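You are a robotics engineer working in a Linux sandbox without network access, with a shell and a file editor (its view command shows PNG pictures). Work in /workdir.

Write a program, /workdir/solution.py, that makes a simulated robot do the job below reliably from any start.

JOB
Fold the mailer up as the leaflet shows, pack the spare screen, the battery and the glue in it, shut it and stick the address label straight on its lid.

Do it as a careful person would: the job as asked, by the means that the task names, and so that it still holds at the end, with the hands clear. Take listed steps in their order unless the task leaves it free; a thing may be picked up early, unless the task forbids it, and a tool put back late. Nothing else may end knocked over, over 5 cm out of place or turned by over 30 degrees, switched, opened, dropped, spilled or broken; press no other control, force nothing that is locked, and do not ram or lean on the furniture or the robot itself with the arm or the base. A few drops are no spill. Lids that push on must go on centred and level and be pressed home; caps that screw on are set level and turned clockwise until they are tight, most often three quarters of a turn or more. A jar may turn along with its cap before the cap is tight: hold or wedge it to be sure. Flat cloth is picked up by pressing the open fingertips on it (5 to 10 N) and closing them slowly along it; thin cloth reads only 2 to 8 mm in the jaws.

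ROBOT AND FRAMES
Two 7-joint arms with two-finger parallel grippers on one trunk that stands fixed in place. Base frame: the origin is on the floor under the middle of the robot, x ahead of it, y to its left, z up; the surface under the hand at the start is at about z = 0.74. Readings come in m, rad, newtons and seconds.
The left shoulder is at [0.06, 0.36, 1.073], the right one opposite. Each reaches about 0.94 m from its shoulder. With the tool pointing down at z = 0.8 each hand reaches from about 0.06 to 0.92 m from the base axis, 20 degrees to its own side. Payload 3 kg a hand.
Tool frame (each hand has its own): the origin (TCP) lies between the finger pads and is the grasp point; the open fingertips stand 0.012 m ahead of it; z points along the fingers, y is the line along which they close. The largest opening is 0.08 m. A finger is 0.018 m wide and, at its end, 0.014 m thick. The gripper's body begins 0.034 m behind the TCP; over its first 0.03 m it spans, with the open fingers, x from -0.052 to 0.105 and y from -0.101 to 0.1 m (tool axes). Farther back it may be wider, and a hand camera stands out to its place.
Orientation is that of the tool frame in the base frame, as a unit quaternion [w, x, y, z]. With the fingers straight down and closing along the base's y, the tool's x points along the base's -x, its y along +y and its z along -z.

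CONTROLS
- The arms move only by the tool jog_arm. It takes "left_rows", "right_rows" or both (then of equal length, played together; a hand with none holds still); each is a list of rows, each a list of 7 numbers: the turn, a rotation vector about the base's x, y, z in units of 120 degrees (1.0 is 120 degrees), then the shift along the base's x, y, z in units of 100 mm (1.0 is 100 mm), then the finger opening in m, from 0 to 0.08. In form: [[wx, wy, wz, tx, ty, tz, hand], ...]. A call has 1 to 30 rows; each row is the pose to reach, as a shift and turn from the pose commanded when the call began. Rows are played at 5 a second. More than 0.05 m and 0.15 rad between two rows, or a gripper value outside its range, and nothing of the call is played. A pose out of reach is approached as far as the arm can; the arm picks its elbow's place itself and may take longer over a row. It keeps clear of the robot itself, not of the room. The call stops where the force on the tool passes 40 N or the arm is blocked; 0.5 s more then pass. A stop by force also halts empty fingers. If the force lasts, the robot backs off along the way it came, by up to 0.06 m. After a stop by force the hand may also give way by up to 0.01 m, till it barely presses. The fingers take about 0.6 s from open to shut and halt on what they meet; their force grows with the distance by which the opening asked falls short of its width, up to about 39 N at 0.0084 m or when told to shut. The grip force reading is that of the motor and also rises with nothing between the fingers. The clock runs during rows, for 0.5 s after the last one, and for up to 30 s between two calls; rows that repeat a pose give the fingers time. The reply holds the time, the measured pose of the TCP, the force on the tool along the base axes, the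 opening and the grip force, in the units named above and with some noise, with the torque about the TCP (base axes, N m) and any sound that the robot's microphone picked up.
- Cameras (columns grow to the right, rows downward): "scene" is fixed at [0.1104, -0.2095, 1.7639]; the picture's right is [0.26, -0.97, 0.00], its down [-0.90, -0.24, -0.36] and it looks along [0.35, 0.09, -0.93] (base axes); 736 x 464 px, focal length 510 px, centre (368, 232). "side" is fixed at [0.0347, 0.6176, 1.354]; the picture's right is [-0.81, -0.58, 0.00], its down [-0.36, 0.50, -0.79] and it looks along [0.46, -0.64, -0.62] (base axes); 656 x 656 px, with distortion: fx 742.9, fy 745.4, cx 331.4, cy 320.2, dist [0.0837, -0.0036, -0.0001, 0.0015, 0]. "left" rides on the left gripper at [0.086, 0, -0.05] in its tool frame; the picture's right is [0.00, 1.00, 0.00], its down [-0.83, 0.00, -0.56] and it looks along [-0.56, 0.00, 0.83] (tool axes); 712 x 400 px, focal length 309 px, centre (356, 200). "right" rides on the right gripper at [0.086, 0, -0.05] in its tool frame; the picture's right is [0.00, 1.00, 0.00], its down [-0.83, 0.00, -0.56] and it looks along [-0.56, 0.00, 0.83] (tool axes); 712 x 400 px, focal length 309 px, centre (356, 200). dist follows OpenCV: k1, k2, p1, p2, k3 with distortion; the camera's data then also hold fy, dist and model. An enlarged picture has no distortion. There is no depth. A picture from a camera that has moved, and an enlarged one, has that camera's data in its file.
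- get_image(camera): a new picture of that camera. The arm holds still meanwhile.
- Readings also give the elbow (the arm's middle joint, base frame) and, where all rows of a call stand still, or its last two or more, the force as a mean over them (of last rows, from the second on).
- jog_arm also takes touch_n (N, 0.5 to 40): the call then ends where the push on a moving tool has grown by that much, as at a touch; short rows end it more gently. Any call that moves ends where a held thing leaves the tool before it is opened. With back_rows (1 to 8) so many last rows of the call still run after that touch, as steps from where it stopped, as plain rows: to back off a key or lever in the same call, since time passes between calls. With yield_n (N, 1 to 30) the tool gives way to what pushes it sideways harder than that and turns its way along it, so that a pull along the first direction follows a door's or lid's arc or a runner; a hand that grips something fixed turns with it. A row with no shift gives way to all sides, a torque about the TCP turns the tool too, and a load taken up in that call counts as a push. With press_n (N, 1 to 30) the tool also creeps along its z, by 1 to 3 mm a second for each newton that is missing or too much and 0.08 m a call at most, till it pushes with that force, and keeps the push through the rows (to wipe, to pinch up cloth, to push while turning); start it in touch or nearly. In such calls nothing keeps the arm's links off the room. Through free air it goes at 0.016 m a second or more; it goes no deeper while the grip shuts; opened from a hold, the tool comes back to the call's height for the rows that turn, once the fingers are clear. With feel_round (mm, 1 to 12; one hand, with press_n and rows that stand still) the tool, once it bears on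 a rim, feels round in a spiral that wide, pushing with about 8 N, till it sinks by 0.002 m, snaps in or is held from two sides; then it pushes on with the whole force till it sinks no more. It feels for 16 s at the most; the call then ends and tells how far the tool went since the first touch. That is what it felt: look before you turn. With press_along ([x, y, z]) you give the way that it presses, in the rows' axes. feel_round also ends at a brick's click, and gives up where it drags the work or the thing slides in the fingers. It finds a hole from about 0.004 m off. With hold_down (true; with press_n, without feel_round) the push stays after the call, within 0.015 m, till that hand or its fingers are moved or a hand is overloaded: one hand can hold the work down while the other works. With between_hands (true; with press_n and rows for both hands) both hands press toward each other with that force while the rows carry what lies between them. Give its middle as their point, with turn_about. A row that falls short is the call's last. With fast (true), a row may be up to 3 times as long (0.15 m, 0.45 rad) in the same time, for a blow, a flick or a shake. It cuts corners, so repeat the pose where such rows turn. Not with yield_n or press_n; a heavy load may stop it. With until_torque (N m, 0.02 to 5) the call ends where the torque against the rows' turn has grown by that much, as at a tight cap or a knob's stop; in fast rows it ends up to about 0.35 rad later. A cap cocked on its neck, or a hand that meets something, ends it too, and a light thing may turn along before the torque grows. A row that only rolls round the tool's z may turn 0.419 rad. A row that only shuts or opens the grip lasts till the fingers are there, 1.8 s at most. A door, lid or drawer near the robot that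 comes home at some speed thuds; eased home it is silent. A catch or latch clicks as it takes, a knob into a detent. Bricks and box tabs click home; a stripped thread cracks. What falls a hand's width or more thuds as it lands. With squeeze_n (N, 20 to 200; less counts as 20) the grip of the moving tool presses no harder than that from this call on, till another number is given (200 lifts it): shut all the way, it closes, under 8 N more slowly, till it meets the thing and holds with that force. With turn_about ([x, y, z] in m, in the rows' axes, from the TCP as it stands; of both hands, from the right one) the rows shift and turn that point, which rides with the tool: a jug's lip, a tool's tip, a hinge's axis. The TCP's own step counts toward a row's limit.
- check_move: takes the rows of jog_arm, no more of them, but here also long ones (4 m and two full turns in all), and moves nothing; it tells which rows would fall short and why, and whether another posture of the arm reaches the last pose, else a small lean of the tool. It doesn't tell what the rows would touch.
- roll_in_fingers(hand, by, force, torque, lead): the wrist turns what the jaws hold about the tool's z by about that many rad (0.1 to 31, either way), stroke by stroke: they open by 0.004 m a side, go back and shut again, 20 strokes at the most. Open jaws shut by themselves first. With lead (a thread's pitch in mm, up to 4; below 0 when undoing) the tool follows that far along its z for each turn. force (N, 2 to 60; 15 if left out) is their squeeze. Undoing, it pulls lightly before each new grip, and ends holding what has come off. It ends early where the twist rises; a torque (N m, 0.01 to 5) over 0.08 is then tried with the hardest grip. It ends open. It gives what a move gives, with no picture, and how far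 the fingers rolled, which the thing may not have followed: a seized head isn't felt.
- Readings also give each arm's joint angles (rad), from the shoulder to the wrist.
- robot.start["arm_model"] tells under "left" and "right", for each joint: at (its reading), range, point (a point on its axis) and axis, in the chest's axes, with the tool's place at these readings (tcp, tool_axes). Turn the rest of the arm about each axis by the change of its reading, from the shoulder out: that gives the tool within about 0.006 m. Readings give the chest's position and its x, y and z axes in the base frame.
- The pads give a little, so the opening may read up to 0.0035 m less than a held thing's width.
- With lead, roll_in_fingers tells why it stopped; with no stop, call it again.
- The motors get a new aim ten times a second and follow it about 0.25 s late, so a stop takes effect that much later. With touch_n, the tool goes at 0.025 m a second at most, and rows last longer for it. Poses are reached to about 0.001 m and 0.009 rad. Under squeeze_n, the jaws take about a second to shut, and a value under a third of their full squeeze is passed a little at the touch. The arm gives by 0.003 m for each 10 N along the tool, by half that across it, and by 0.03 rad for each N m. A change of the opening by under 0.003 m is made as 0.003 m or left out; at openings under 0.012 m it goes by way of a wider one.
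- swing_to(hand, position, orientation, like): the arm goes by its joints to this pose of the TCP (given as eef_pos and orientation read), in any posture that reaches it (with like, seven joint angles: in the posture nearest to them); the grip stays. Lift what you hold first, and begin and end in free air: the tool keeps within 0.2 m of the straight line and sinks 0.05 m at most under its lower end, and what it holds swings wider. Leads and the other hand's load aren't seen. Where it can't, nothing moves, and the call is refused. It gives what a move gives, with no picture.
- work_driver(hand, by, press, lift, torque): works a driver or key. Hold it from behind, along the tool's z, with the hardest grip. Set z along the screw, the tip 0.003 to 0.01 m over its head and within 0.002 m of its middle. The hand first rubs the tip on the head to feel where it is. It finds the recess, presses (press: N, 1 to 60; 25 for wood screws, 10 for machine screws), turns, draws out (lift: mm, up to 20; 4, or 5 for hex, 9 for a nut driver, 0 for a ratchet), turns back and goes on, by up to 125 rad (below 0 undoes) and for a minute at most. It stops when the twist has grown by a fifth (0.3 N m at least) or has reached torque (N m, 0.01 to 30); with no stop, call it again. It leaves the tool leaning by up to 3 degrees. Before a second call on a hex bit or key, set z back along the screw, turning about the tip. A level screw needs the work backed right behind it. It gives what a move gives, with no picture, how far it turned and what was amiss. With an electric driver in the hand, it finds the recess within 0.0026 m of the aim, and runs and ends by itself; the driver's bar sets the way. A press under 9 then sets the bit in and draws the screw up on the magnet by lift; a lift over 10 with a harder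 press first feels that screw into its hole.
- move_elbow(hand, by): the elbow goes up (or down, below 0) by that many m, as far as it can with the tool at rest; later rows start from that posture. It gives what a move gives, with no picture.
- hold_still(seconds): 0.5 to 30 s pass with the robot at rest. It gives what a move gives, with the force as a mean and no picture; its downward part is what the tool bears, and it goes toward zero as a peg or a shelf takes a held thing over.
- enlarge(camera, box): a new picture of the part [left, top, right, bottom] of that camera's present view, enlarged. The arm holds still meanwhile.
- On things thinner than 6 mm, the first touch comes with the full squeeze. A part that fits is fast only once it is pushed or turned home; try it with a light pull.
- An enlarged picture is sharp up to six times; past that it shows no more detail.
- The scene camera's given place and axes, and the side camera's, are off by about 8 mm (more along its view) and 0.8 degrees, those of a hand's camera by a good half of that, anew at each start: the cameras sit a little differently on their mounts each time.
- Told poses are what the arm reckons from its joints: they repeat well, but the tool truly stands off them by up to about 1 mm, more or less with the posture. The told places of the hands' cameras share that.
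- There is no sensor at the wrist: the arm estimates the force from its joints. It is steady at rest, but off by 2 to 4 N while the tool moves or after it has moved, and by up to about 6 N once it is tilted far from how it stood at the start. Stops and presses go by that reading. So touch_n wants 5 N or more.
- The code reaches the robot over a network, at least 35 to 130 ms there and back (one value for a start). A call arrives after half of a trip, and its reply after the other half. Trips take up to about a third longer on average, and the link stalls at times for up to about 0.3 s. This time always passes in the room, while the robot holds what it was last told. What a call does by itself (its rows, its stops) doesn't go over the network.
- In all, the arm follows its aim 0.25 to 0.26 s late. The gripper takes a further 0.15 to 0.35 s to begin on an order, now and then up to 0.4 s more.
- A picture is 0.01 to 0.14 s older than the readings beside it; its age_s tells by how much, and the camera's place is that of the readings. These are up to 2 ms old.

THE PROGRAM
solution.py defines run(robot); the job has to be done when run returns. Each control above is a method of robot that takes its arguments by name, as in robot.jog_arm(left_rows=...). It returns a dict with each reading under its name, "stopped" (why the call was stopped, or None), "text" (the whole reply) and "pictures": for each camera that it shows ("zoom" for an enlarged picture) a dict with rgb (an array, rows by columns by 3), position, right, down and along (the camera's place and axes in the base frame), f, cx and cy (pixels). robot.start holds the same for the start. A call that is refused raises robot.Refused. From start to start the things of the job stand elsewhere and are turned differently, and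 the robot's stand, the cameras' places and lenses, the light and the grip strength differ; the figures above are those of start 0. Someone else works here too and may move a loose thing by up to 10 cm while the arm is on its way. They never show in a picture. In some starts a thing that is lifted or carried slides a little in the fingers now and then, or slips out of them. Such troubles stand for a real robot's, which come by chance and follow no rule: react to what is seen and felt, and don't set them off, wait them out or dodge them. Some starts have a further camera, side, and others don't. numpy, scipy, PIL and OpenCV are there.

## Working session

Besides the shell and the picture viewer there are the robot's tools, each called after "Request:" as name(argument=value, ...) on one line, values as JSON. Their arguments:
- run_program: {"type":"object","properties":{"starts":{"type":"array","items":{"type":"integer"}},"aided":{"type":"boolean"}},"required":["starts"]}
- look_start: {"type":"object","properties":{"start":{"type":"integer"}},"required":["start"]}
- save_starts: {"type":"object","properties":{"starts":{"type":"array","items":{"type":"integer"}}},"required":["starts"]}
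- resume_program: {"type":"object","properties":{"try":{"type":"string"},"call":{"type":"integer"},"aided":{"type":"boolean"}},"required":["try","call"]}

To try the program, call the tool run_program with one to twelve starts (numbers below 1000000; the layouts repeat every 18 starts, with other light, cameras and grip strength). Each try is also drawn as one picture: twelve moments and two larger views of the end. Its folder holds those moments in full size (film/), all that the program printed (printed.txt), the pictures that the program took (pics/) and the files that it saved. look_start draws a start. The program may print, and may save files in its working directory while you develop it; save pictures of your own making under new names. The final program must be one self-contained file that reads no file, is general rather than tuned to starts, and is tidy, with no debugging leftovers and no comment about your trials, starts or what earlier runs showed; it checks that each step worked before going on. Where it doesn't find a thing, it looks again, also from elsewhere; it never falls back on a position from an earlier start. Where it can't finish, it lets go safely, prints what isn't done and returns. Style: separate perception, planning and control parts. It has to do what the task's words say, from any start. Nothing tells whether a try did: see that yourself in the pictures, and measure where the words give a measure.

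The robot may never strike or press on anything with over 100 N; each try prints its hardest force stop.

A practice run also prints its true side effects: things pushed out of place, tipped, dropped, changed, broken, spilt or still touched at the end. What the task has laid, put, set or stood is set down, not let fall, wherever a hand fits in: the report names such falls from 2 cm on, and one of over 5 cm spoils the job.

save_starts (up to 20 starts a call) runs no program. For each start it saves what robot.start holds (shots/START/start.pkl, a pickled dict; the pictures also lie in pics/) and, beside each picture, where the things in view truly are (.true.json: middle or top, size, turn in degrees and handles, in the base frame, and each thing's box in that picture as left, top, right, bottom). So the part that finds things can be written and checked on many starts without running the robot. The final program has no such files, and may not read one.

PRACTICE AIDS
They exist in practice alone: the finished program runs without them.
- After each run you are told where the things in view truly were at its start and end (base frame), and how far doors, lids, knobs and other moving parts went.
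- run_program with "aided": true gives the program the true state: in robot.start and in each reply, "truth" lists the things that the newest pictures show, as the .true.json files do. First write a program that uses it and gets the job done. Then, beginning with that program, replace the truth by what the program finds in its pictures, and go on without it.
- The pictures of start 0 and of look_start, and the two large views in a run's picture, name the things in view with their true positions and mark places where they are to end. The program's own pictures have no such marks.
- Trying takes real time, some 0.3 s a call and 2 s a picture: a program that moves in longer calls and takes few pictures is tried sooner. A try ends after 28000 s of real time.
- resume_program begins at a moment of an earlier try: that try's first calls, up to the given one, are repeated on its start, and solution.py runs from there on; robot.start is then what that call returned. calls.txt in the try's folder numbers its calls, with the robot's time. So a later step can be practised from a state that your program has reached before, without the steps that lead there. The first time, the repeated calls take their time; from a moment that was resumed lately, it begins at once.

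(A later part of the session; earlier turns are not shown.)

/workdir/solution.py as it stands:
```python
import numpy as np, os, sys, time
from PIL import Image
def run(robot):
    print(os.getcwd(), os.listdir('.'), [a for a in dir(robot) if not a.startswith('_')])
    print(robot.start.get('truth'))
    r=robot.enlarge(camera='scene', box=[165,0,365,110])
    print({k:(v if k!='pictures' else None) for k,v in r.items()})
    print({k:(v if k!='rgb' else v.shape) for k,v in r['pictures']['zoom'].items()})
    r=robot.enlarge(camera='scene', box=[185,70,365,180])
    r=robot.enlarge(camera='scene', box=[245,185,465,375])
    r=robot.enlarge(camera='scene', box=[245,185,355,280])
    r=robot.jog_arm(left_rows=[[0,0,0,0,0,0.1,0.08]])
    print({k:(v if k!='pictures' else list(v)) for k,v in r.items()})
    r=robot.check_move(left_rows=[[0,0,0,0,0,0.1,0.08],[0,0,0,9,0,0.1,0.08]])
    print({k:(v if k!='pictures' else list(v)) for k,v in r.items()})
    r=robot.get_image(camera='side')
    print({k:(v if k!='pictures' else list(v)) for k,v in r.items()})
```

View /workdir/runs/002_start13/pics/001_zoom.png

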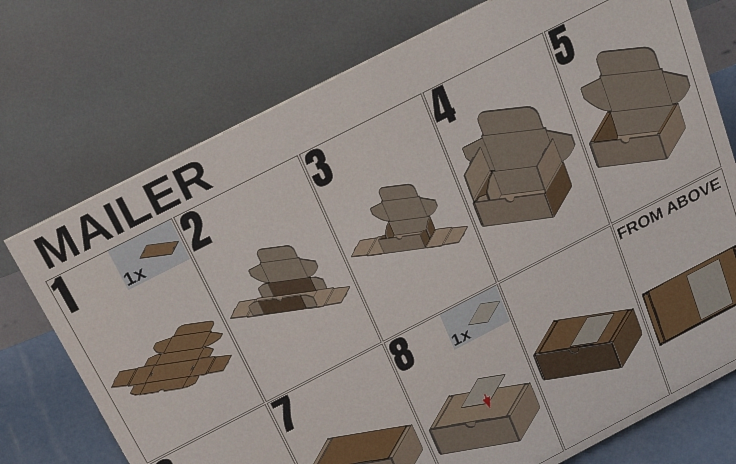

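View /workdir/runs/002_start13/pics/002_zoom.png

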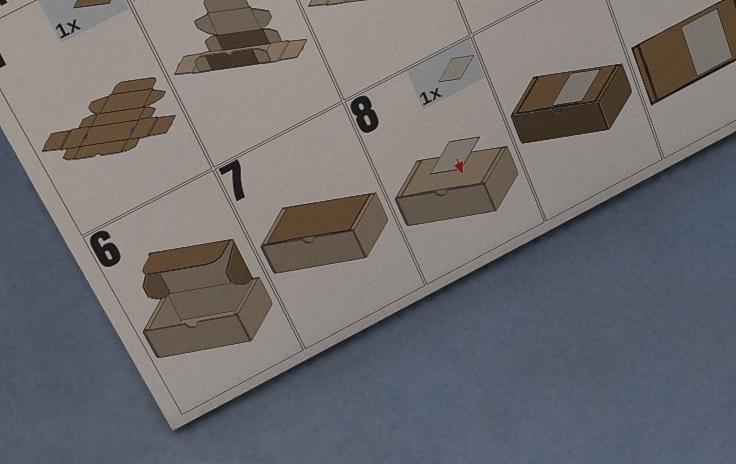

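View /workdir/runs/002_start13/pics/003_zoom.png

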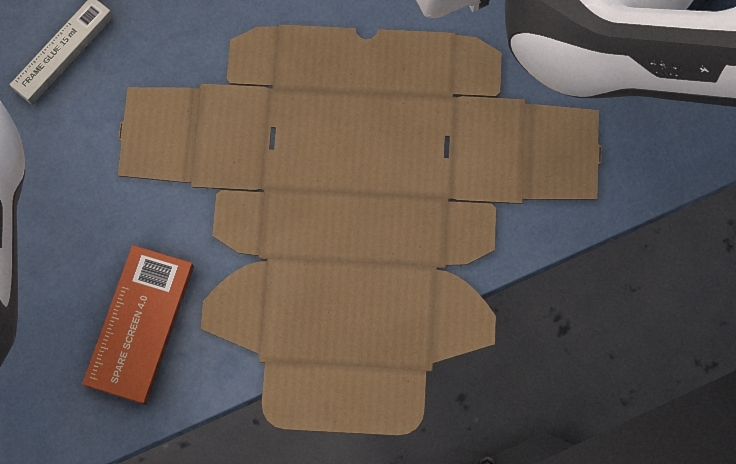

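View /workdir/runs/002_start13/film.png

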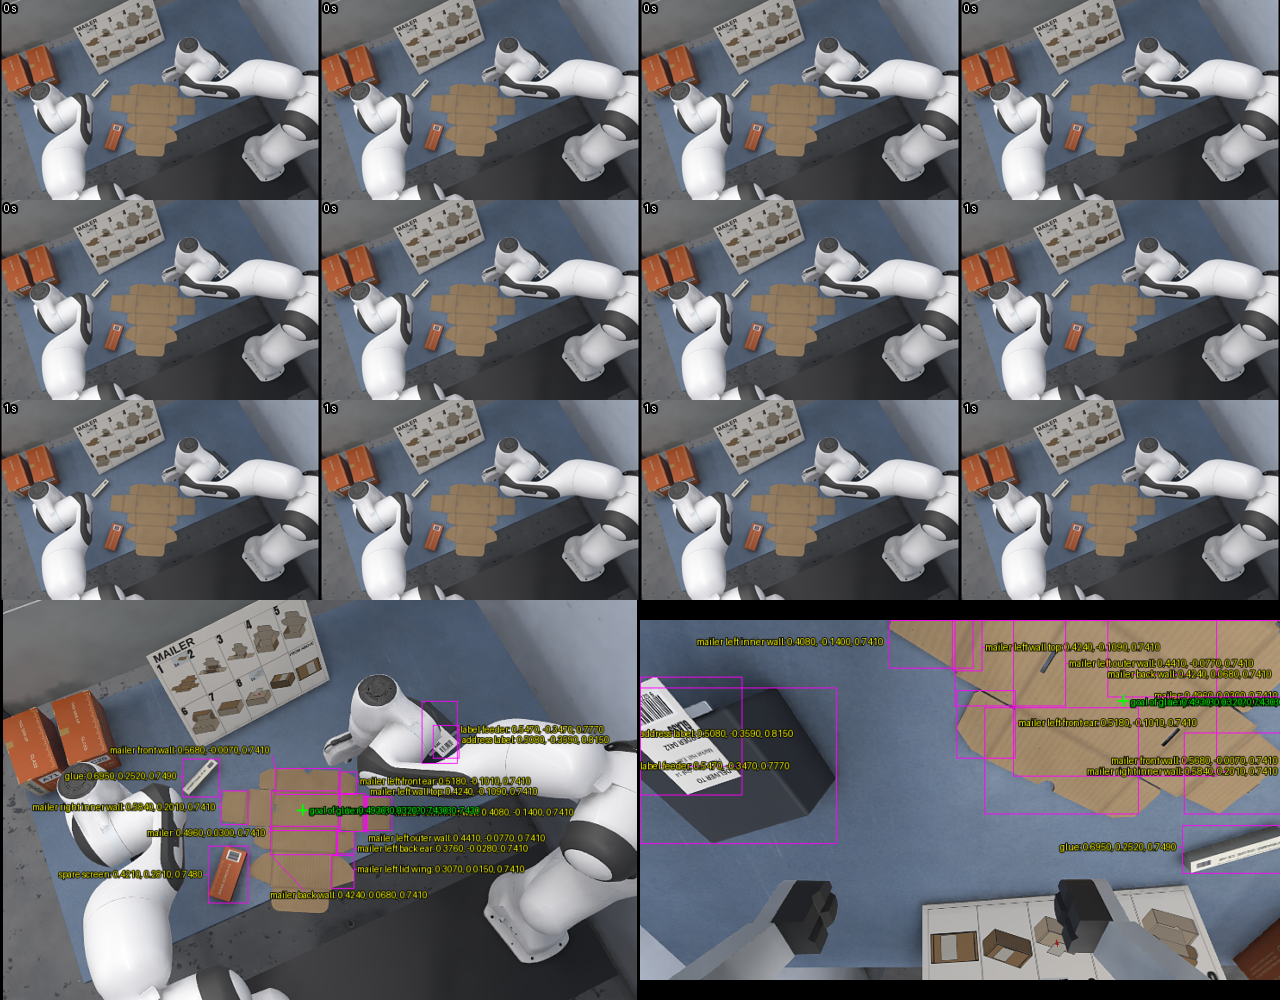

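```bash
cd /workdir; cat > geo.py <<'E'
import json,glob,numpy as np,collections
D=collections.defaultdict(list)
for i in range(18):
    T={}
    for f in glob.glob(f'shots/{i}/pics/*.true.json'):
        for t in json.load(open(f))['things']: T[t['name']]=t
    m=T['mailer'];a=np.radians(m['yaw']);R=np.array([[np.cos(a),-np.sin(a)],[np.sin(a),np.cos(a)]]);c=np.array(m['centre'][:2])
    for n,t in T.items():
        if n.startswith('mailer') and 'pivot' in t:
            D[n].append(np.r_[R.T@(np.array(t['pivot'][:2])-c),R.T@(np.array(t['centre'][:2])-c),R.T@(np.array(t['handles'][0][:2])-c) if 'handles' in t else [0,0]])
for n in sorted(D): print(n,len(D[n]),np.round(np.mean(D[n],0)*1000,1),np.round(np.std(D[n],0)*1000,1))
E
python3 geo.py
mkdir -p dev; cat > dev/lib0.py <<'E'
import numpy as np, time, pickle, os
from scipy.spatial.transform import Rotation as Rot
from PIL import Image
np.set_printoptions(precision=4, suppress=True, linewidth=200)
HANDS=('left','right')
def unit(v):
    v=np.asarray(v,float); return v/np.linalg.norm(v)
def rotv(v): return Rot.from_rotvec(v).as_matrix()
def rz(a): return rotv([0,0,a])
def frame(z,y=None,x=None):
    z=unit(z)
    if y is not None:
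        y=np.asarray(y,float); y=unit(y-z*(y@z)); x=np.cross(y,z)
    else:
        x=np.asarray(x,float); x=unit(x-z*(x@z)); y=np.cross(z,x)
    return np.c_[x,y,z]
def qmat(q): return Rot.from_quat([q[1],q[2],q[3],q[0]]).as_matrix()
class Rig:
    def __init__(s,robot):
        s.robot=robot; s.last=robot.start; s.n=0; s.cmd={}
        if 'left_eef_pos' not in s.last: s.note(robot.hold_still(seconds=0.5))
        for h in HANDS: s.sync(h); s.cmd[h][2]=min(0.08,max(0,s.last[h+'_opening']))
    def note(s,r):
        s.n+=1
        if 'left_eef_pos' in r: s.last=r
        s.reply=r
        return r
    def pose(s,h): return np.array(s.last[h+'_eef_pos']),qmat(s.last[h+'_orientation'])
    def force(s,h): return np.array(s.last[h+'_contact_force'])
    def sync(s,h):
        p,R=s.pose(h); s.cmd[h]=[p,R,s.cmd[h][2] if h in s.cmd else 0.08]
    def rows(s,h,path):
        p0,R0,_=s.cmd[h]
        return [[*map(float,Rot.from_matrix(R@R0.T).as_rotvec()/np.radians(120)),*map(float,(p-p0)/0.1),float(g)] for p,R,g in path]
    def play(s,paths,**kw):
        n=max(len(p) for p in paths.values())
        paths={h:list(p)+[p[-1]]*(n-len(p)) for h,p in paths.items()}
        for i in range(0,n,30):
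            r=s.note(s.robot.jog_arm(**{h+'_rows':s.rows(h,p[i:i+30]) for h,p in paths.items()},**kw))
            for h,p in paths.items(): s.cmd[h]=list(p[i:i+30][-1])
            if r['stopped']:
                print('STOPPED',s.n,r['stopped'])
                for h in paths: s.sync(h)
                return r
        return r
    def line(s,h,*wps,step=0.04,turn=0.13):
        out=[];cur=s.cmd[h]
        for w in wps:
            p=cur[0] if w[0] is None else np.asarray(w[0],float); R=cur[1] if len(w)<2 or w[1] is None else w[1]; g=cur[2] if len(w)<3 or w[2] is None else w[2]
            st=w[3] if len(w)>3 else step
            rv=Rot.from_matrix(R@cur[1].T).as_rotvec()
            n=max(1,int(np.ceil(max(np.linalg.norm(p-cur[0])/st,np.linalg.norm(rv)/turn)-1e-9)))
            out+=[(cur[0]+(p-cur[0])*k/n,rotv(rv*k/n)@cur[1],g) for k in range(1,n+1)]
            cur=[p,R,g]
        return out
    def go(s,h,*wps,step=0.04,**kw): return s.play({h:s.line(h,*wps,step=step)},**kw)
    def show(s,tag=''):
        t=f'#{s.n} t={s.last["time_s"]} {tag}'
        for h in HANDS:
            p,R=s.pose(h)
            t+=f' | {h[0]} err {np.round((p-s.cmd[h][0])*1000,1)} {np.degrees(np.linalg.norm(Rot.from_matrix(R@s.cmd[h][1].T).as_rotvec())):.1f} F {s.force(h)} g {s.last[h+"_opening"]}'
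        print(t)
        base=('time_s','left_','right_','chest','left joints allow','right joints allow')
        for l in s.last['text'].split('\n'):
            if not l.startswith(base): print('     >',l)
    def pic(s,cam): return s.note(s.robot.get_image(camera=cam))['pictures'][cam]
    def zoom(s,cam,P,size):
        c=s.cams[cam]
        d=np.asarray(P)-c['position']; z=d@c['along']
        u=c['cx']+c['f']*(d@c['right'])/z; v=c['cy']+c['f']*(d@c['down'])/z
        H,W=c['rgb'].shape[:2]; hh=c['f']*size/z/2; hw=hh*W/H
        u=np.clip(u,hw,W-hw); v=np.clip(v,hh,H-hh)
        return s.note(s.robot.enlarge(camera=cam,box=[int(u-hw),int(v-hh),int(u+hw),int(v+hh)]))['pictures']['zoom']
def truth(r): return {t['name']:t for t in r.get('truth',[])}
def angles(r):
    T=truth(r)
    m=T.get('mailer')
    return (f"box {m['centre']} {m['yaw']} tilt {m['tilt']} " if m else '')+', '.join(f"{n[7:]} {t['now']:.0f}" for n,t in sorted(T.items()) if 'now' in t)
E
cat > dev/e1.py <<'E'
def run(robot):
    g=Rig(robot); g.cams=robot.start['pictures']
    side=g.cams['side']; print(side['position'],side['along'])
    T=truth(robot.start); m=T['mailer']; c=np.array(m['centre']); M=rz(np.radians(m['yaw']))
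    # right hand over the blank, camera straight down
    D=frame([0,0,-1],y=[0,1,0])
    g.play({'left':g.line('left',([0.45,0.25,1.1],D)),'right':g.line('right',([0.3,-0.5,1.1],D))}); g.show()
    g.zoom('scene',c+M@[0,0.075,0],0.45)
    for q in ([-0.12,-0.03,0],[0.12,-0.03,0],[-0.07,0.17,0],[0.07,0.17,0]):
        g.zoom('scene',c+M@q,0.2)
    # left hand seen from the side camera
    P=np.array([0.45,0.22,1.0])
    v=unit(P-side['position'])
    hz=unit(np.cross(v,[0,0,1])); dn=np.cross(v,hz)
    print(v,hz,dn)
    for R,op in ((frame(dn,x=-v),0.08),(frame(dn,x=-v),0.0),(frame(dn,y=v if v[1]>0 else -v),0.0)):
        g.go('left',(P,R,op),(P,R,op),(P,R,op),(P,R,op)); g.show(); print(g.pose('left'))
        g.zoom('side',P-0.06*dn,0.3); g.zoom('side',P-0.015*dn,0.11)
E
cat dev/lib0.py dev/e1.py > solution.py; python3 -c "
import pickle
for i in range(18):
    s=pickle.load(open(f'shots/{i}/start.pkl','rb'))['pictures']['side']; print(i,s['position'],s['along'],s['f'],s['rgb'].shape)"
```

```text
mailer back wall 13 [-0.  48.8 -0.1 81.5  0.   0. ] [0.5 0.3 0.6 0.4 0.  0. ]
mailer front wall 8 [  0.  -49.2   0.1 -81.4   0.    0. ] [0.4 0.4 0.5 0.4 0.  0. ]
mailer left back ear 11 [ -84.7   82.3 -106.3   80.2 -122.    76.7] [0.6 0.6 0.6 0.5 0.8 0.8]
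mailer left front ear 8 [ -85.2  -82.1 -106.5  -80.  -122.   -76.2] [0.5 0.6 0.7 0.7 0.6 0.9]
mailer left inner wall 10 [-160.3    0.3 -192.     0.5 -216.3    0.3] [0.5 1.  0.3 1.1 0.4 1.3]
mailer left lid wing 9 [ -76.7  160.  -100.3  161.  -124.6  170.1] [1.1 0.3 1.  0.6 1.1 0.6]
mailer left outer wall 11 [-8.840e+01 -1.000e-01 -1.211e+02  1.000e-01  0.000e+00  0.000e+00] [0.6 0.5 0.5 0.7 0.  0. ]
mailer left wall top 9 [-153.2    0.3 -156.8    0.2    0.     0. ] [0.4 1.  0.4 0.9 0.  0. ]
mailer lid 11 [-3.000e-01  1.140e+02 -1.000e-01  1.614e+02  0.000e+00  0.000e+00] [0.7 0.4 0.8 0.4 0.  0. ]
mailer right back ear 15 [ 85.   82.  106.4  79.9 121.8  76.1] [0.6 0.6 0.5 0.5 0.6 0.5]
mailer right front ear 6 [ 85.1 -82.  106.5 -79.8 122.2 -76.2] [0.5 0.4 0.4 0.6 0.5 0.4]
mailer right inner wall 13 [160.1  -0.3 191.6  -0.3 216.1  -0.3] [0.4 0.6 0.4 0.9 0.3 0.9]
mailer right lid wing 13 [ 77.1 159.5 100.9 160.5 125.2 169.2] [0.8 0.3 0.9 0.6 0.9 0.6]
mailer right outer wall 12 [ 88.4  -0.3 120.8  -0.3   0.    0. ] [0.4 0.4 0.3 0.7 0.  0. ]
mailer right wall top 12 [153.1  -0.2 156.7  -0.3   0.    0. ] [0.3 0.7 0.3 0.8 0.  0. ]
mailer tuck flap 9 [1.000e-01 2.085e+02 0.000e+00 2.374e+02 1.000e-01 2.586e+02] [1.3 0.5 1.3 0.4 1.5 0.3]
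0 [0.0347 0.6176 1.354 ] [ 0.4565 -0.6417 -0.6163] 742.9 (656, 656, 3)
1 [ 0.1518 -0.7431  1.4876] [ 0.4019  0.5982 -0.6933] 646.3 (656, 656, 3)
2 [ 0.3485 -0.7697  1.4009] [ 0.2314  0.7344 -0.6381] 607.7 (656, 656, 3)
3 [ 0.3418 -0.7812  1.4788] [ 0.2031  0.6955 -0.6892] 676.5 (656, 656, 3)
4 [ 0.0117 -0.6577  1.3734] [ 0.5814  0.5871 -0.5633] 712.9 (656, 656, 3)
5 [ 1.0023 -0.1986  1.6402] [-0.5197  0.1707 -0.8371] 529.0 (656, 656, 3)
6 [0.2134 0.536  1.4845] [ 0.4281 -0.5418 -0.7233] 822.5 (656, 656, 3)
7 [ 0.175  -0.7623  1.3602] [ 0.4361  0.6922 -0.5751] 596.9 (656, 656, 3)
8 [ 0.1344 -0.8125  1.4499] [ 0.274   0.7237 -0.6334] 551.3 (656, 656, 3)
9 [ 0.1861 -0.7411  1.3475] [ 0.403   0.7335 -0.5474] 614.3 (656, 656, 3)
10 [ 1.22   -0.2211  1.4208] [-0.7777  0.2318 -0.5844] 594.4 (656, 656, 3)
11 [1.347  0.0362 1.4529] [-0.7971 -0.0277 -0.6033] 500.5 (656, 656, 3)
12 [1.081  0.2528 1.5262] [-0.6117 -0.3194 -0.7238] 552.7 (656, 656, 3)
13 [-0.0303  0.6325  1.4107] [ 0.5935 -0.5234 -0.6114] 782.3 (656, 656, 3)
14 [ 0.4133 -0.6701  1.5007] [ 0.1067  0.6959 -0.7102] 690.5 (656, 656, 3)
15 [0.7548 0.9326 1.4088] [-0.2771 -0.7549 -0.5944] 561.1 (656, 656, 3)
16 [0.2235 0.9486 1.625 ] [ 0.2186 -0.7165 -0.6624] 876.6 (656, 656, 3)
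17 [ 0.0955 -0.6531  1.3653] [ 0.5301  0.62   -0.5784] 515.6 (656, 656, 3)
```

Request:
run_program(starts=[0], aided=true)

```text
start 0: the program ran to its end; ended at 13 s after 15 calls; force stops 0; side effects: none; picture: runs/003_start0/film.png
truly, at the start (base frame, m): mailer middle [0.383, -0.259, 0.741], turned -79.0 degrees; spare screen middle [0.617, 0.084, 0.748], turned 152.0 degrees; mailer inside top [0.387, -0.258, 0.743], turned -79.0 degrees; battery middle [0.368, 0.312, 0.748], turned -76.0 degrees; glue middle [0.512, 0.228, 0.749], turned -170.0 degrees; address label middle [0.559, -0.475, 0.815], turned -72.0 degrees; mailer right lid wing middle [0.56, -0.327, 0.741], turned to 0.0 degrees (shut 90.0, open 0.0); mailer right back ear middle [0.482, -0.348, 0.741], turned to 0.0 degrees (shut 90.0, open 0.0); mailer lid middle [0.542, -0.228, 0.741], turned to -0.0 degrees (shut 90.0, open 0.0); label feeder middle [0.598, -0.463, 0.777], turned -72.0 degrees; mailer tuck flap middle [0.616, -0.214, 0.741], turned to -0.0 degrees (shut 90.0, open 0.0); mailer back wall middle [0.463, -0.243, 0.741], turned to -0.0 degrees (shut 90.0, open 0.0); mailer right outer wall middle [0.406, -0.378, 0.741], turned to -0.0 degrees (shut 90.0, open 0.0); mailer right wall top middle [0.413, -0.413, 0.741], turned to -0.0 degrees (shut 90.0, open 0.0); mailer left lid wing middle [0.522, -0.13, 0.741], turned to 0.0 degrees (shut 90.0, open 0.0); mailer right inner wall middle [0.419, -0.447, 0.741], turned to -0.0 degrees (shut 90.0, open 0.0)
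truly, at the end (base frame, m): mailer middle [0.383, -0.259, 0.741], turned -79.0 degrees; spare screen middle [0.617, 0.084, 0.748], turned 152.0 degrees; mailer inside top [0.387, -0.258, 0.743], turned -79.0 degrees; battery middle [0.368, 0.312, 0.748], turned -76.0 degrees; glue middle [0.512, 0.228, 0.749], turned -170.0 degrees; address label middle [0.559, -0.475, 0.815], turned -72.0 degrees; mailer right front ear middle [0.325, -0.378, 0.741], turned to -0.0 degrees (shut 90.0, open 0.0); mailer right inner wall middle [0.419, -0.447, 0.741], turned to -0.0 degrees (shut 90.0, open 0.0); mailer right wall top middle [0.413, -0.413, 0.741], turned to -0.0 degrees (shut 90.0, open 0.0); mailer right outer wall middle [0.406, -0.378, 0.741], turned to -0.0 degrees (shut 90.0, open 0.0); mailer left inner wall middle [0.347, -0.07, 0.741], turned to -0.0 degrees (shut 90.0, open 0.0); mailer front wall middle [0.303, -0.274, 0.741], turned to 0.0 degrees (shut 90.0, open 0.0); mailer left wall top middle [0.353, -0.105, 0.741], turned to -0.0 degrees (shut 90.0, open 0.0); mailer right back ear middle [0.482, -0.348, 0.741], turned to 0.0 degrees (shut 90.0, open 0.0); mailer left lid wing middle [0.522, -0.13, 0.741], turned to 0.0 degrees (shut 90.0, open 0.0); mailer left back ear middle [0.441, -0.139, 0.741], turned to 0.0 degrees (shut 90.0, open 0.0)
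truly, parts that move: mailer right lid wing turns from 90 (shut) to 0 (open) degrees: 0 at the start, 0 to 0 on the way, 0 at the end; mailer right back ear turns from 90 (shut) to 0 (open) degrees: 0 at the start, 0 to 0 on the way, 0 at the end; mailer lid turns from 90 (shut) to 0 (open) degrees: -0 at the start, -0 to -0 on the way, -0 at the end; mailer tuck flap turns from 90 (shut) to 0 (open) degrees: -0 at the start, -0 to -0 on the way, -0 at the end; mailer back wall turns from 90 (shut) to 0 (open) degrees: -0 at the start, -0 to -0 on the way, -0 at the end; mailer right outer wall turns from 90 (shut) to 0 (open) degrees: -0 at the start, -0 to -0 on the way, -0 at the end; mailer right wall top turns from 90 (shut) to 0 (open) degrees: -0 at the start, -0 to -0 on the way, -0 at the end; mailer left lid wing turns from 90 (shut) to 0 (open) degrees: 0 at the start, 0 to 0 on the way, 0 at the end
[0.0347 0.6176 1.354 ] [ 0.4565 -0.6417 -0.6163]
#1 t=2.4  | l err [ 0.2 -0.9 -0.5] 0.0 F [ 0.3 -1.   2.1] g 0.0799 | r err [-0.1  0.  -0.4] 0.3 F [-0.4  1.7 -0.9] g 0.0799
[ 0.6151 -0.5889 -0.5243] [-0.6915 -0.7223  0.    ] [-0.3787  0.3626 -0.8515]
#7 t=6.0  | l err [ 0.1 -0.4 -0.2] 0.4 F [-2.  -3.6 -0.2] g 0.0799 | r err [-0.6 -0.4 -0.4] 0.0 F [-2.5  0.5 -0.2] g 0.0799
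(array([0.4501, 0.2196, 0.9998]), array([[-0.6139,  0.6922, -0.3795],
       [ 0.5935,  0.7216,  0.3564],
       [ 0.5206, -0.0064, -0.8538]]))
#10 t=8.5  | l err [ 0.2 -0.2  0. ] 0.2 F [-2.1 -2.3 -1. ] g 0.0 | r err [-0.5 -0.2 -0.4] 0.1 F [-2.3  0.6 -0.7] g 0.0799
(array([0.4502, 0.2198, 1.    ]), array([[-0.6129,  0.6923, -0.3809],
       [ 0.5896,  0.7216,  0.3628],
       [ 0.526 , -0.0022, -0.8505]]))
#13 t=12.5  | l err [ 0.  -0.1  0. ] 0.3 F [-0.5 -3.  -0.1] g 0.0 | r err [-0.5 -0.2 -0.4] 0.1 F [-2.4  1.5 -2.3] g 0.0799
(array([0.45  , 0.2199, 1.    ]), array([[-0.6953, -0.6133, -0.3747],
       [-0.7187,  0.5914,  0.3657],
       [-0.0027,  0.5235, -0.852 ]]))
```

```bash
cd /workdir; cat > mont.py <<'E'
import sys,glob
from PIL import Image,ImageDraw
# mont.py out cols width files...
out,cols,w=sys.argv[1],int(sys.argv[2]),int(sys.argv[3]); fs=sys.argv[4:]
ims=[Image.open(f).convert('RGB') for f in fs]
ims=[im.resize((w,int(im.height*w/im.width)),Image.LANCZOS) for im in ims]
rows=[ims[i:i+cols] for i in range(0,len(ims),cols)]
M=Image.new('RGB',(w*cols,sum(max(i.height for i in r) for r in rows)));y=0;k=0
for r in rows:
    for j,im in enumerate(r):
        ImageDraw.Draw(im).text((3,3),fs[k].split('/')[-1][:-4],fill=(255,255,0));k+=1
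        M.paste(im,(j*w,y))
    y+=max(i.height for i in r)
M.save(out)
E
R=runs/003_start0/pics; ls $R; python3 mont.py pics/m.png 3 656 $R/008_zoom.png $R/011_zoom.png $R/014_zoom.png $R/009_zoom.png $R/012_zoom.png $R/015_zoom.png; cat $R/008_zoom.json $R/009_zoom.json; python3 mont.py pics/m2.png 2 736 $R/00[2-6]_zoom.png
```

```text
000_left.json
000_left.png
000_right.json
000_right.png
000_scene.json
000_scene.png
000_side.json
000_side.png
002_zoom.json
002_zoom.png
003_zoom.json
003_zoom.png
004_zoom.json
004_zoom.png
005_zoom.json
005_zoom.png
006_zoom.json
006_zoom.png
009_zoom.json
009_zoom.png
010_zoom.json
010_zoom.png
012_zoom.json
012_zoom.png
013_zoom.json
013_zoom.png
016_zoom.json
016_zoom.png
017_zoom.json
017_zoom.png
{"position": [0.0347, 0.6176, 1.354], "right": [-0.8149, -0.5797, 0.0], "down": [-0.3573, 0.5022, -0.7875], "along": [0.4565, -0.6417, -0.6163], "f": 1447.9, "cx": 576.8, "cy": 607.3, "age_s": 0.127}Traceback (most recent call last):
  File "/workdir/mont.py", line 5, in <module>
    ims=[Image.open(f).convert('RGB') for f in fs]
         ~~~~~~~~~~^^^
    fp = builtins.open(filename, "rb")
FileNotFoundError: [Errno 2] No such file or directory: 'runs/003_start0/pics/008_zoom.png'
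cat: runs/003_start0/pics/008_zoom.json: No such file or directory
```

View /workdir/pics/m.png

```text
The path /workdir/pics/m.png does not exist. Please provide a valid path.
```

View /workdir/pics/m2.png

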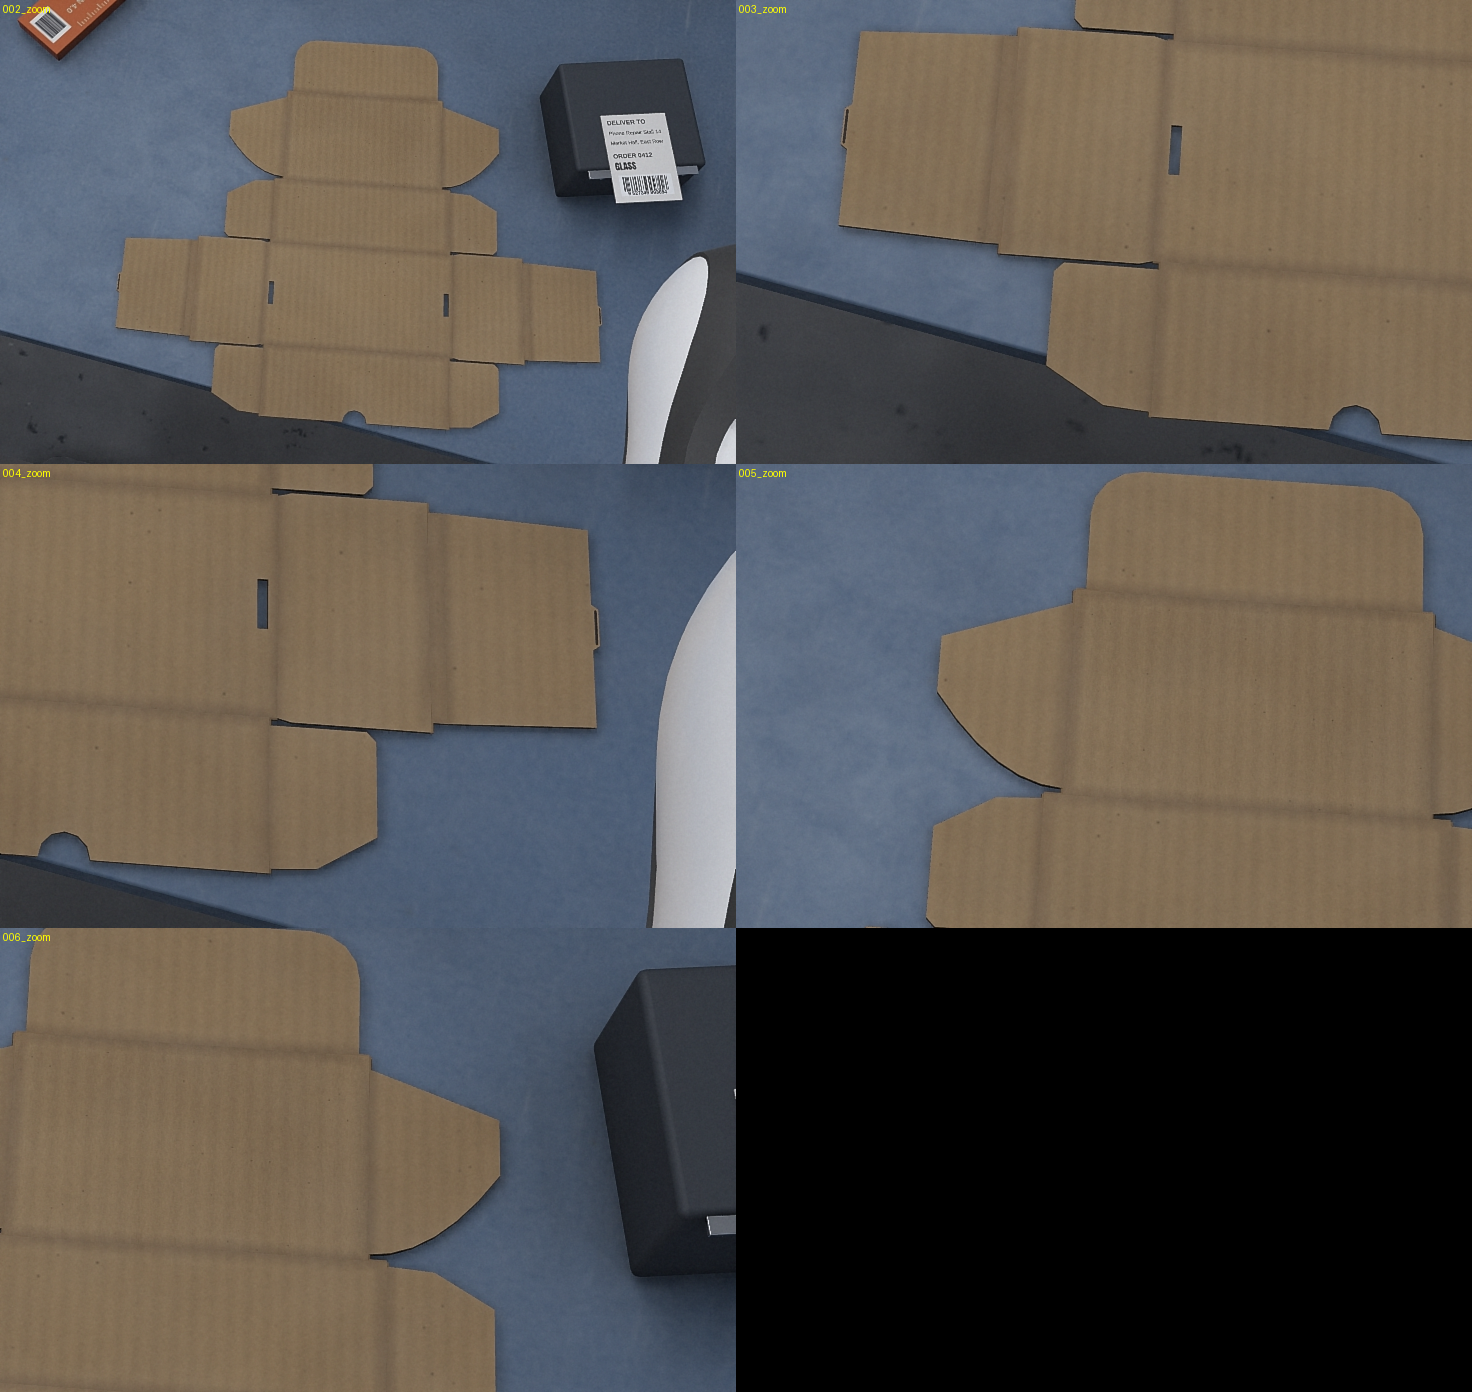

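```bash
cd /workdir; R=runs/003_start0/pics; python3 mont.py pics/m.png 3 656 $R/009_zoom.png $R/012_zoom.png $R/016_zoom.png $R/010_zoom.png $R/013_zoom.png $R/017_zoom.png; cat $R/010_zoom.json
cat > rect.py <<'E'
import json,numpy as np,cv2
R='runs/003_start0/pics/'
a=np.radians(-79);M=np.array([[np.cos(a),-np.sin(a),0],[np.sin(a),np.cos(a),0],[0,0,1]]);c=np.array([0.383,-0.259,0.743])
s=3.0
xs=np.arange(-250,250,1/s);ys=np.arange(290,-140,-1/s)
X,Y=np.meshgrid(xs,ys);P=np.stack([X,Y,0*X],-1)/1000@M.T+c
out=None
for k in range(2,7):
    cam=json.load(open(R+f'{k:03d}_zoom.json'));im=cv2.imread(R+f'{k:03d}_zoom.png')
    d=P-cam['position'];z=d@cam['along'];u=cam['cx']+cam['f']*(d@cam['right'])/z-.5;v=cam['cy']+cam['f']*(d@cam['down'])/z-.5
    w=cv2.remap(im,u.astype('f4'),v.astype('f4'),cv2.INTER_LINEAR)
    ok=(u>2)&(u<733)&(v>2)&(v<461)
    if out is None: out=w
    else: out[ok]=w[ok]
cv2.imwrite('pics/rect.png',out)
m=((out[...,2].astype(int)-out[...,0])>15).astype('u1')
cs,h=cv2.findContours(m,cv2.RETR_CCOMP,cv2.CHAIN_APPROX_NONE)
for C in cs:
    if cv2.contourArea(C)>300:
        A=cv2.approxPolyDP(C,1.8,True)[:,0]
        Q=np.c_[xs[A[:,0]],ys[A[:,1]]]
        print(cv2.contourArea(C)/s/s,[tuple(map(float,np.round(q,1))) for q in Q])
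E
python3 rect.py
```

```text
{"position": [0.0347, 0.6176, 1.354], "right": [-0.8149, -0.5797, 0.0], "down": [-0.3573, 0.5022, -0.7875], "along": [0.4565, -0.6417, -0.6163], "f": 3950.6, "cx": 981.5, "cy": 830.4, "age_s": 0.134}107094.61111111111 [(-235.0, 52.7), (-235.3, 19.7), (-238.3, 17.0), (-238.3, 1.7), (-235.3, -1.3), (-235.3, -34.0), (-230.0, -35.0), (-167.0, -37.7), (-165.7, -38.7), (-165.7, -41.3), (-164.7, -42.3), (-104.0, -42.3), (-99.7, -41.0), (-97.0, -41.7), (-96.0, -42.7), (-96.7, -44.3), (-137.0, -44.3), (-140.7, -48.3), (-141.0, -88.0), (-136.7, -91.3), (-114.7, -103.7), (-97.3, -104.7), (-96.0, -107.0), (-21.3, -107.0), (-19.0, -101.3), (-15.0, -97.3), (-8.3, -96.0), (-4.0, -97.3), (0.3, -101.7), (2.0, -107.0), (76.0, -107.3), (78.7, -105.0), (96.3, -104.0), (121.7, -89.0), (121.7, -49.0), (118.0, -45.0), (77.7, -45.0), (77.0, -43.7), (78.0, -42.3), (82.3, -42.0), (85.0, -43.0), (146.0, -43.3), (147.0, -39.0), (202.7, -37.0), (216.0, -35.7), (216.0, -3.3), (219.0, -0.3), (219.0, 15.3), (216.0, 18.3), (216.3, 50.3), (215.7, 51.0), (147.3, 54.3), (146.0, 58.7), (86.3, 59.3), (81.0, 57.7), (77.3, 59.0), (78.3, 61.0), (116.7, 60.7), (118.7, 61.3), (122.0, 65.0), (122.0, 105.0), (97.3, 119.7), (78.3, 121.0), (76.3, 124.0), (70.7, 124.0), (69.7, 126.0), (78.0, 127.3), (85.0, 129.7), (96.7, 136.0), (105.7, 143.3), (115.0, 153.0), (125.3, 166.7), (125.3, 192.0), (71.7, 211.7), (69.7, 213.3), (69.7, 218.7), (64.3, 220.7), (64.3, 257.7), (62.7, 265.7), (58.7, 271.7), (50.7, 277.3), (43.0, 279.0), (-60.3, 279.7), (-68.3, 278.0), (-75.7, 273.0), (-80.3, 265.7), (-82.0, 256.7), (-82.0, 221.3), (-86.0, 220.7), (-87.7, 219.3), (-87.7, 214.0), (-89.3, 212.7), (-143.0, 194.0), (-143.3, 168.0), (-134.7, 156.0), (-123.0, 143.7), (-112.0, 135.3), (-105.7, 131.7), (-97.7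, 128.7), (-88.0, 127.0), (-88.7, 125.0), (-94.7, 124.7), (-96.3, 122.0), (-115.0, 121.0), (-140.0, 106.7), (-140.3, 66.0), (-136.7, 62.0), (-96.3, 61.7), (-96.7, 59.0), (-100.3, 58.7), (-105.7, 60.3), (-164.7, 60.0), (-166.3, 55.7), (-219.3, 54.0)]
108.77777777777777 [(71.7, 19.0), (75.3, 19.0), (76.0, 18.0), (76.0, -2.0), (75.3, -3.0), (71.0, -2.3), (71.0, 18.0)]
116.27777777777777 [(-93.0, 20.0), (-90.3, 19.7), (-89.3, 17.3), (-89.3, -1.0), (-90.0, -2.3), (-91.7, -2.7), (-94.7, -1.7), (-94.7, 18.7)]
```

View /workdir/pics/m.png

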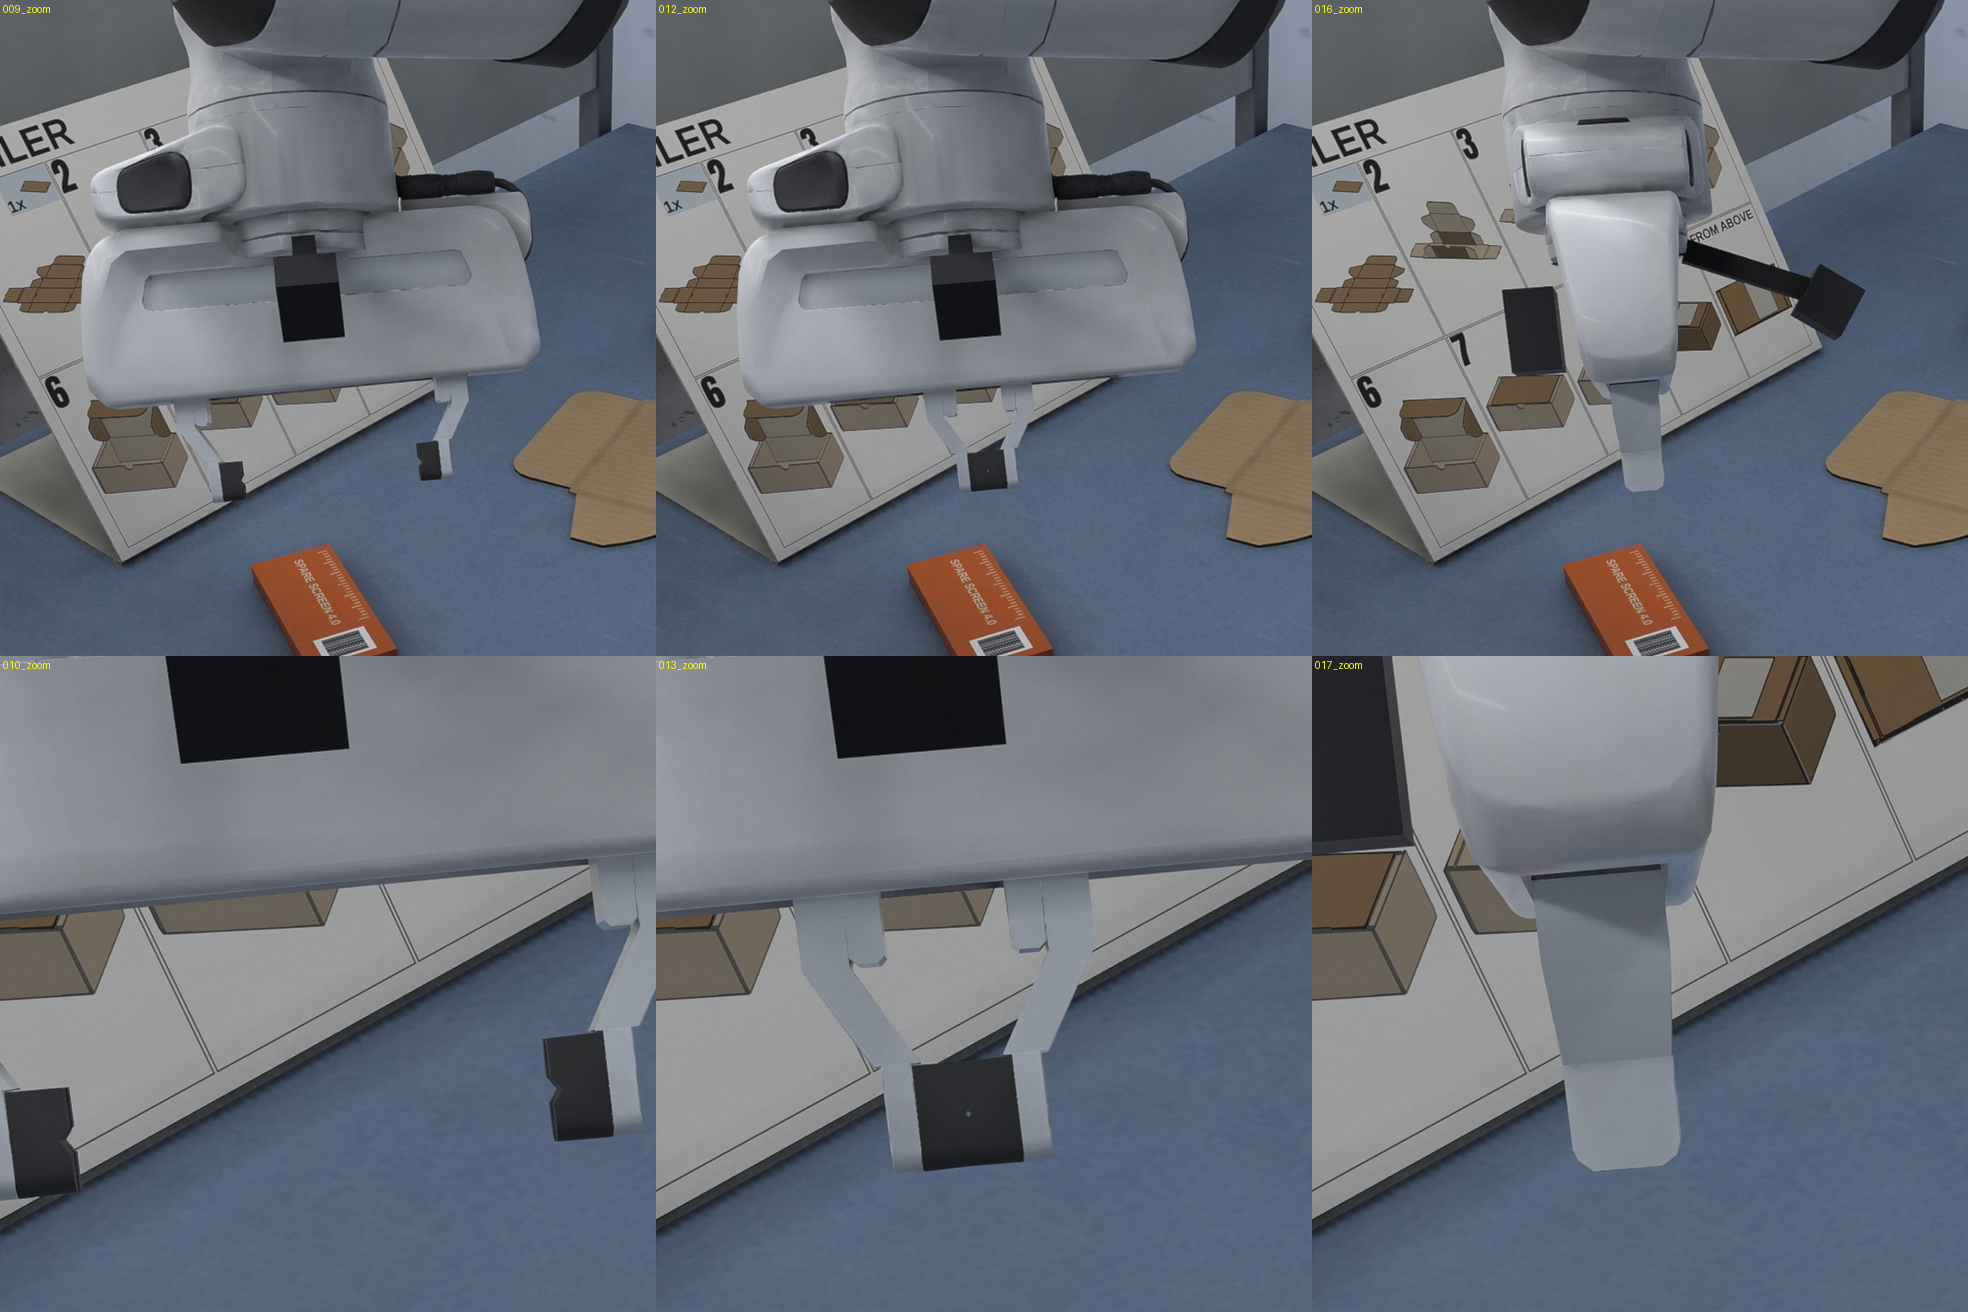

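```bash
cd /workdir; cat > dev/e2.py <<'E'
def run(robot):
    g=Rig(robot); g.cams=robot.start['pictures']
    T=truth(robot.start); m=T['mailer']; c=np.array(m['centre']); c[2]=0.74; M=rz(np.radians(m['yaw']))
    W=lambda x,y,z: c+M@np.array([x,y,z])/1000
    ex,ey=M[:,0],M[:,1]
    RL=frame([0,0,-1],x=-ex); RR=frame([0,0,-1],x=-ey)
    g.play({'left':g.line('left',(W(-40,0,150),RL,0),(W(-40,0,25),)),'right':g.line('right',(W(250,25,200),RR,0),(W(250,25,25),))}); g.show()
    g.go('left',(W(-40,0,5),),step=0.002,touch_n=8); g.show('left touch'); print(g.pose('left')[0])
    g.go('right',(W(250,25,5),),step=0.002,touch_n=6); g.show('right touch'); print(g.pose('right')[0])
    zt=g.pose('right')[0][2]
    g.go('right',(W(250,25,14),),step=0.002); g.show()
    g.go('right',(W(250,25,12.5),),step=0.002); g.show()
    for x in (242,241,240,239,238,237,236):
        g.go('right',(W(x,25,12.5),),step=0.002); g.show(f'x {x}'); print(angles(g.last))
    g.zoom('side',W(225,25,20),0.15)
    for x,z in ((236,15),(235.5,18),(235,21),(234,25),(232,30)):
        g.go('right',(W(x,25,z),),step=0.002); g.show(f'x {x} {z}'); print(angles(g.last))
    g.zoom('side',W(225,25,20),0.15)
    print(angles(g.reply))
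E
cat dev/lib0.py dev/e2.py > solution.py
```

```text
(no output)
```

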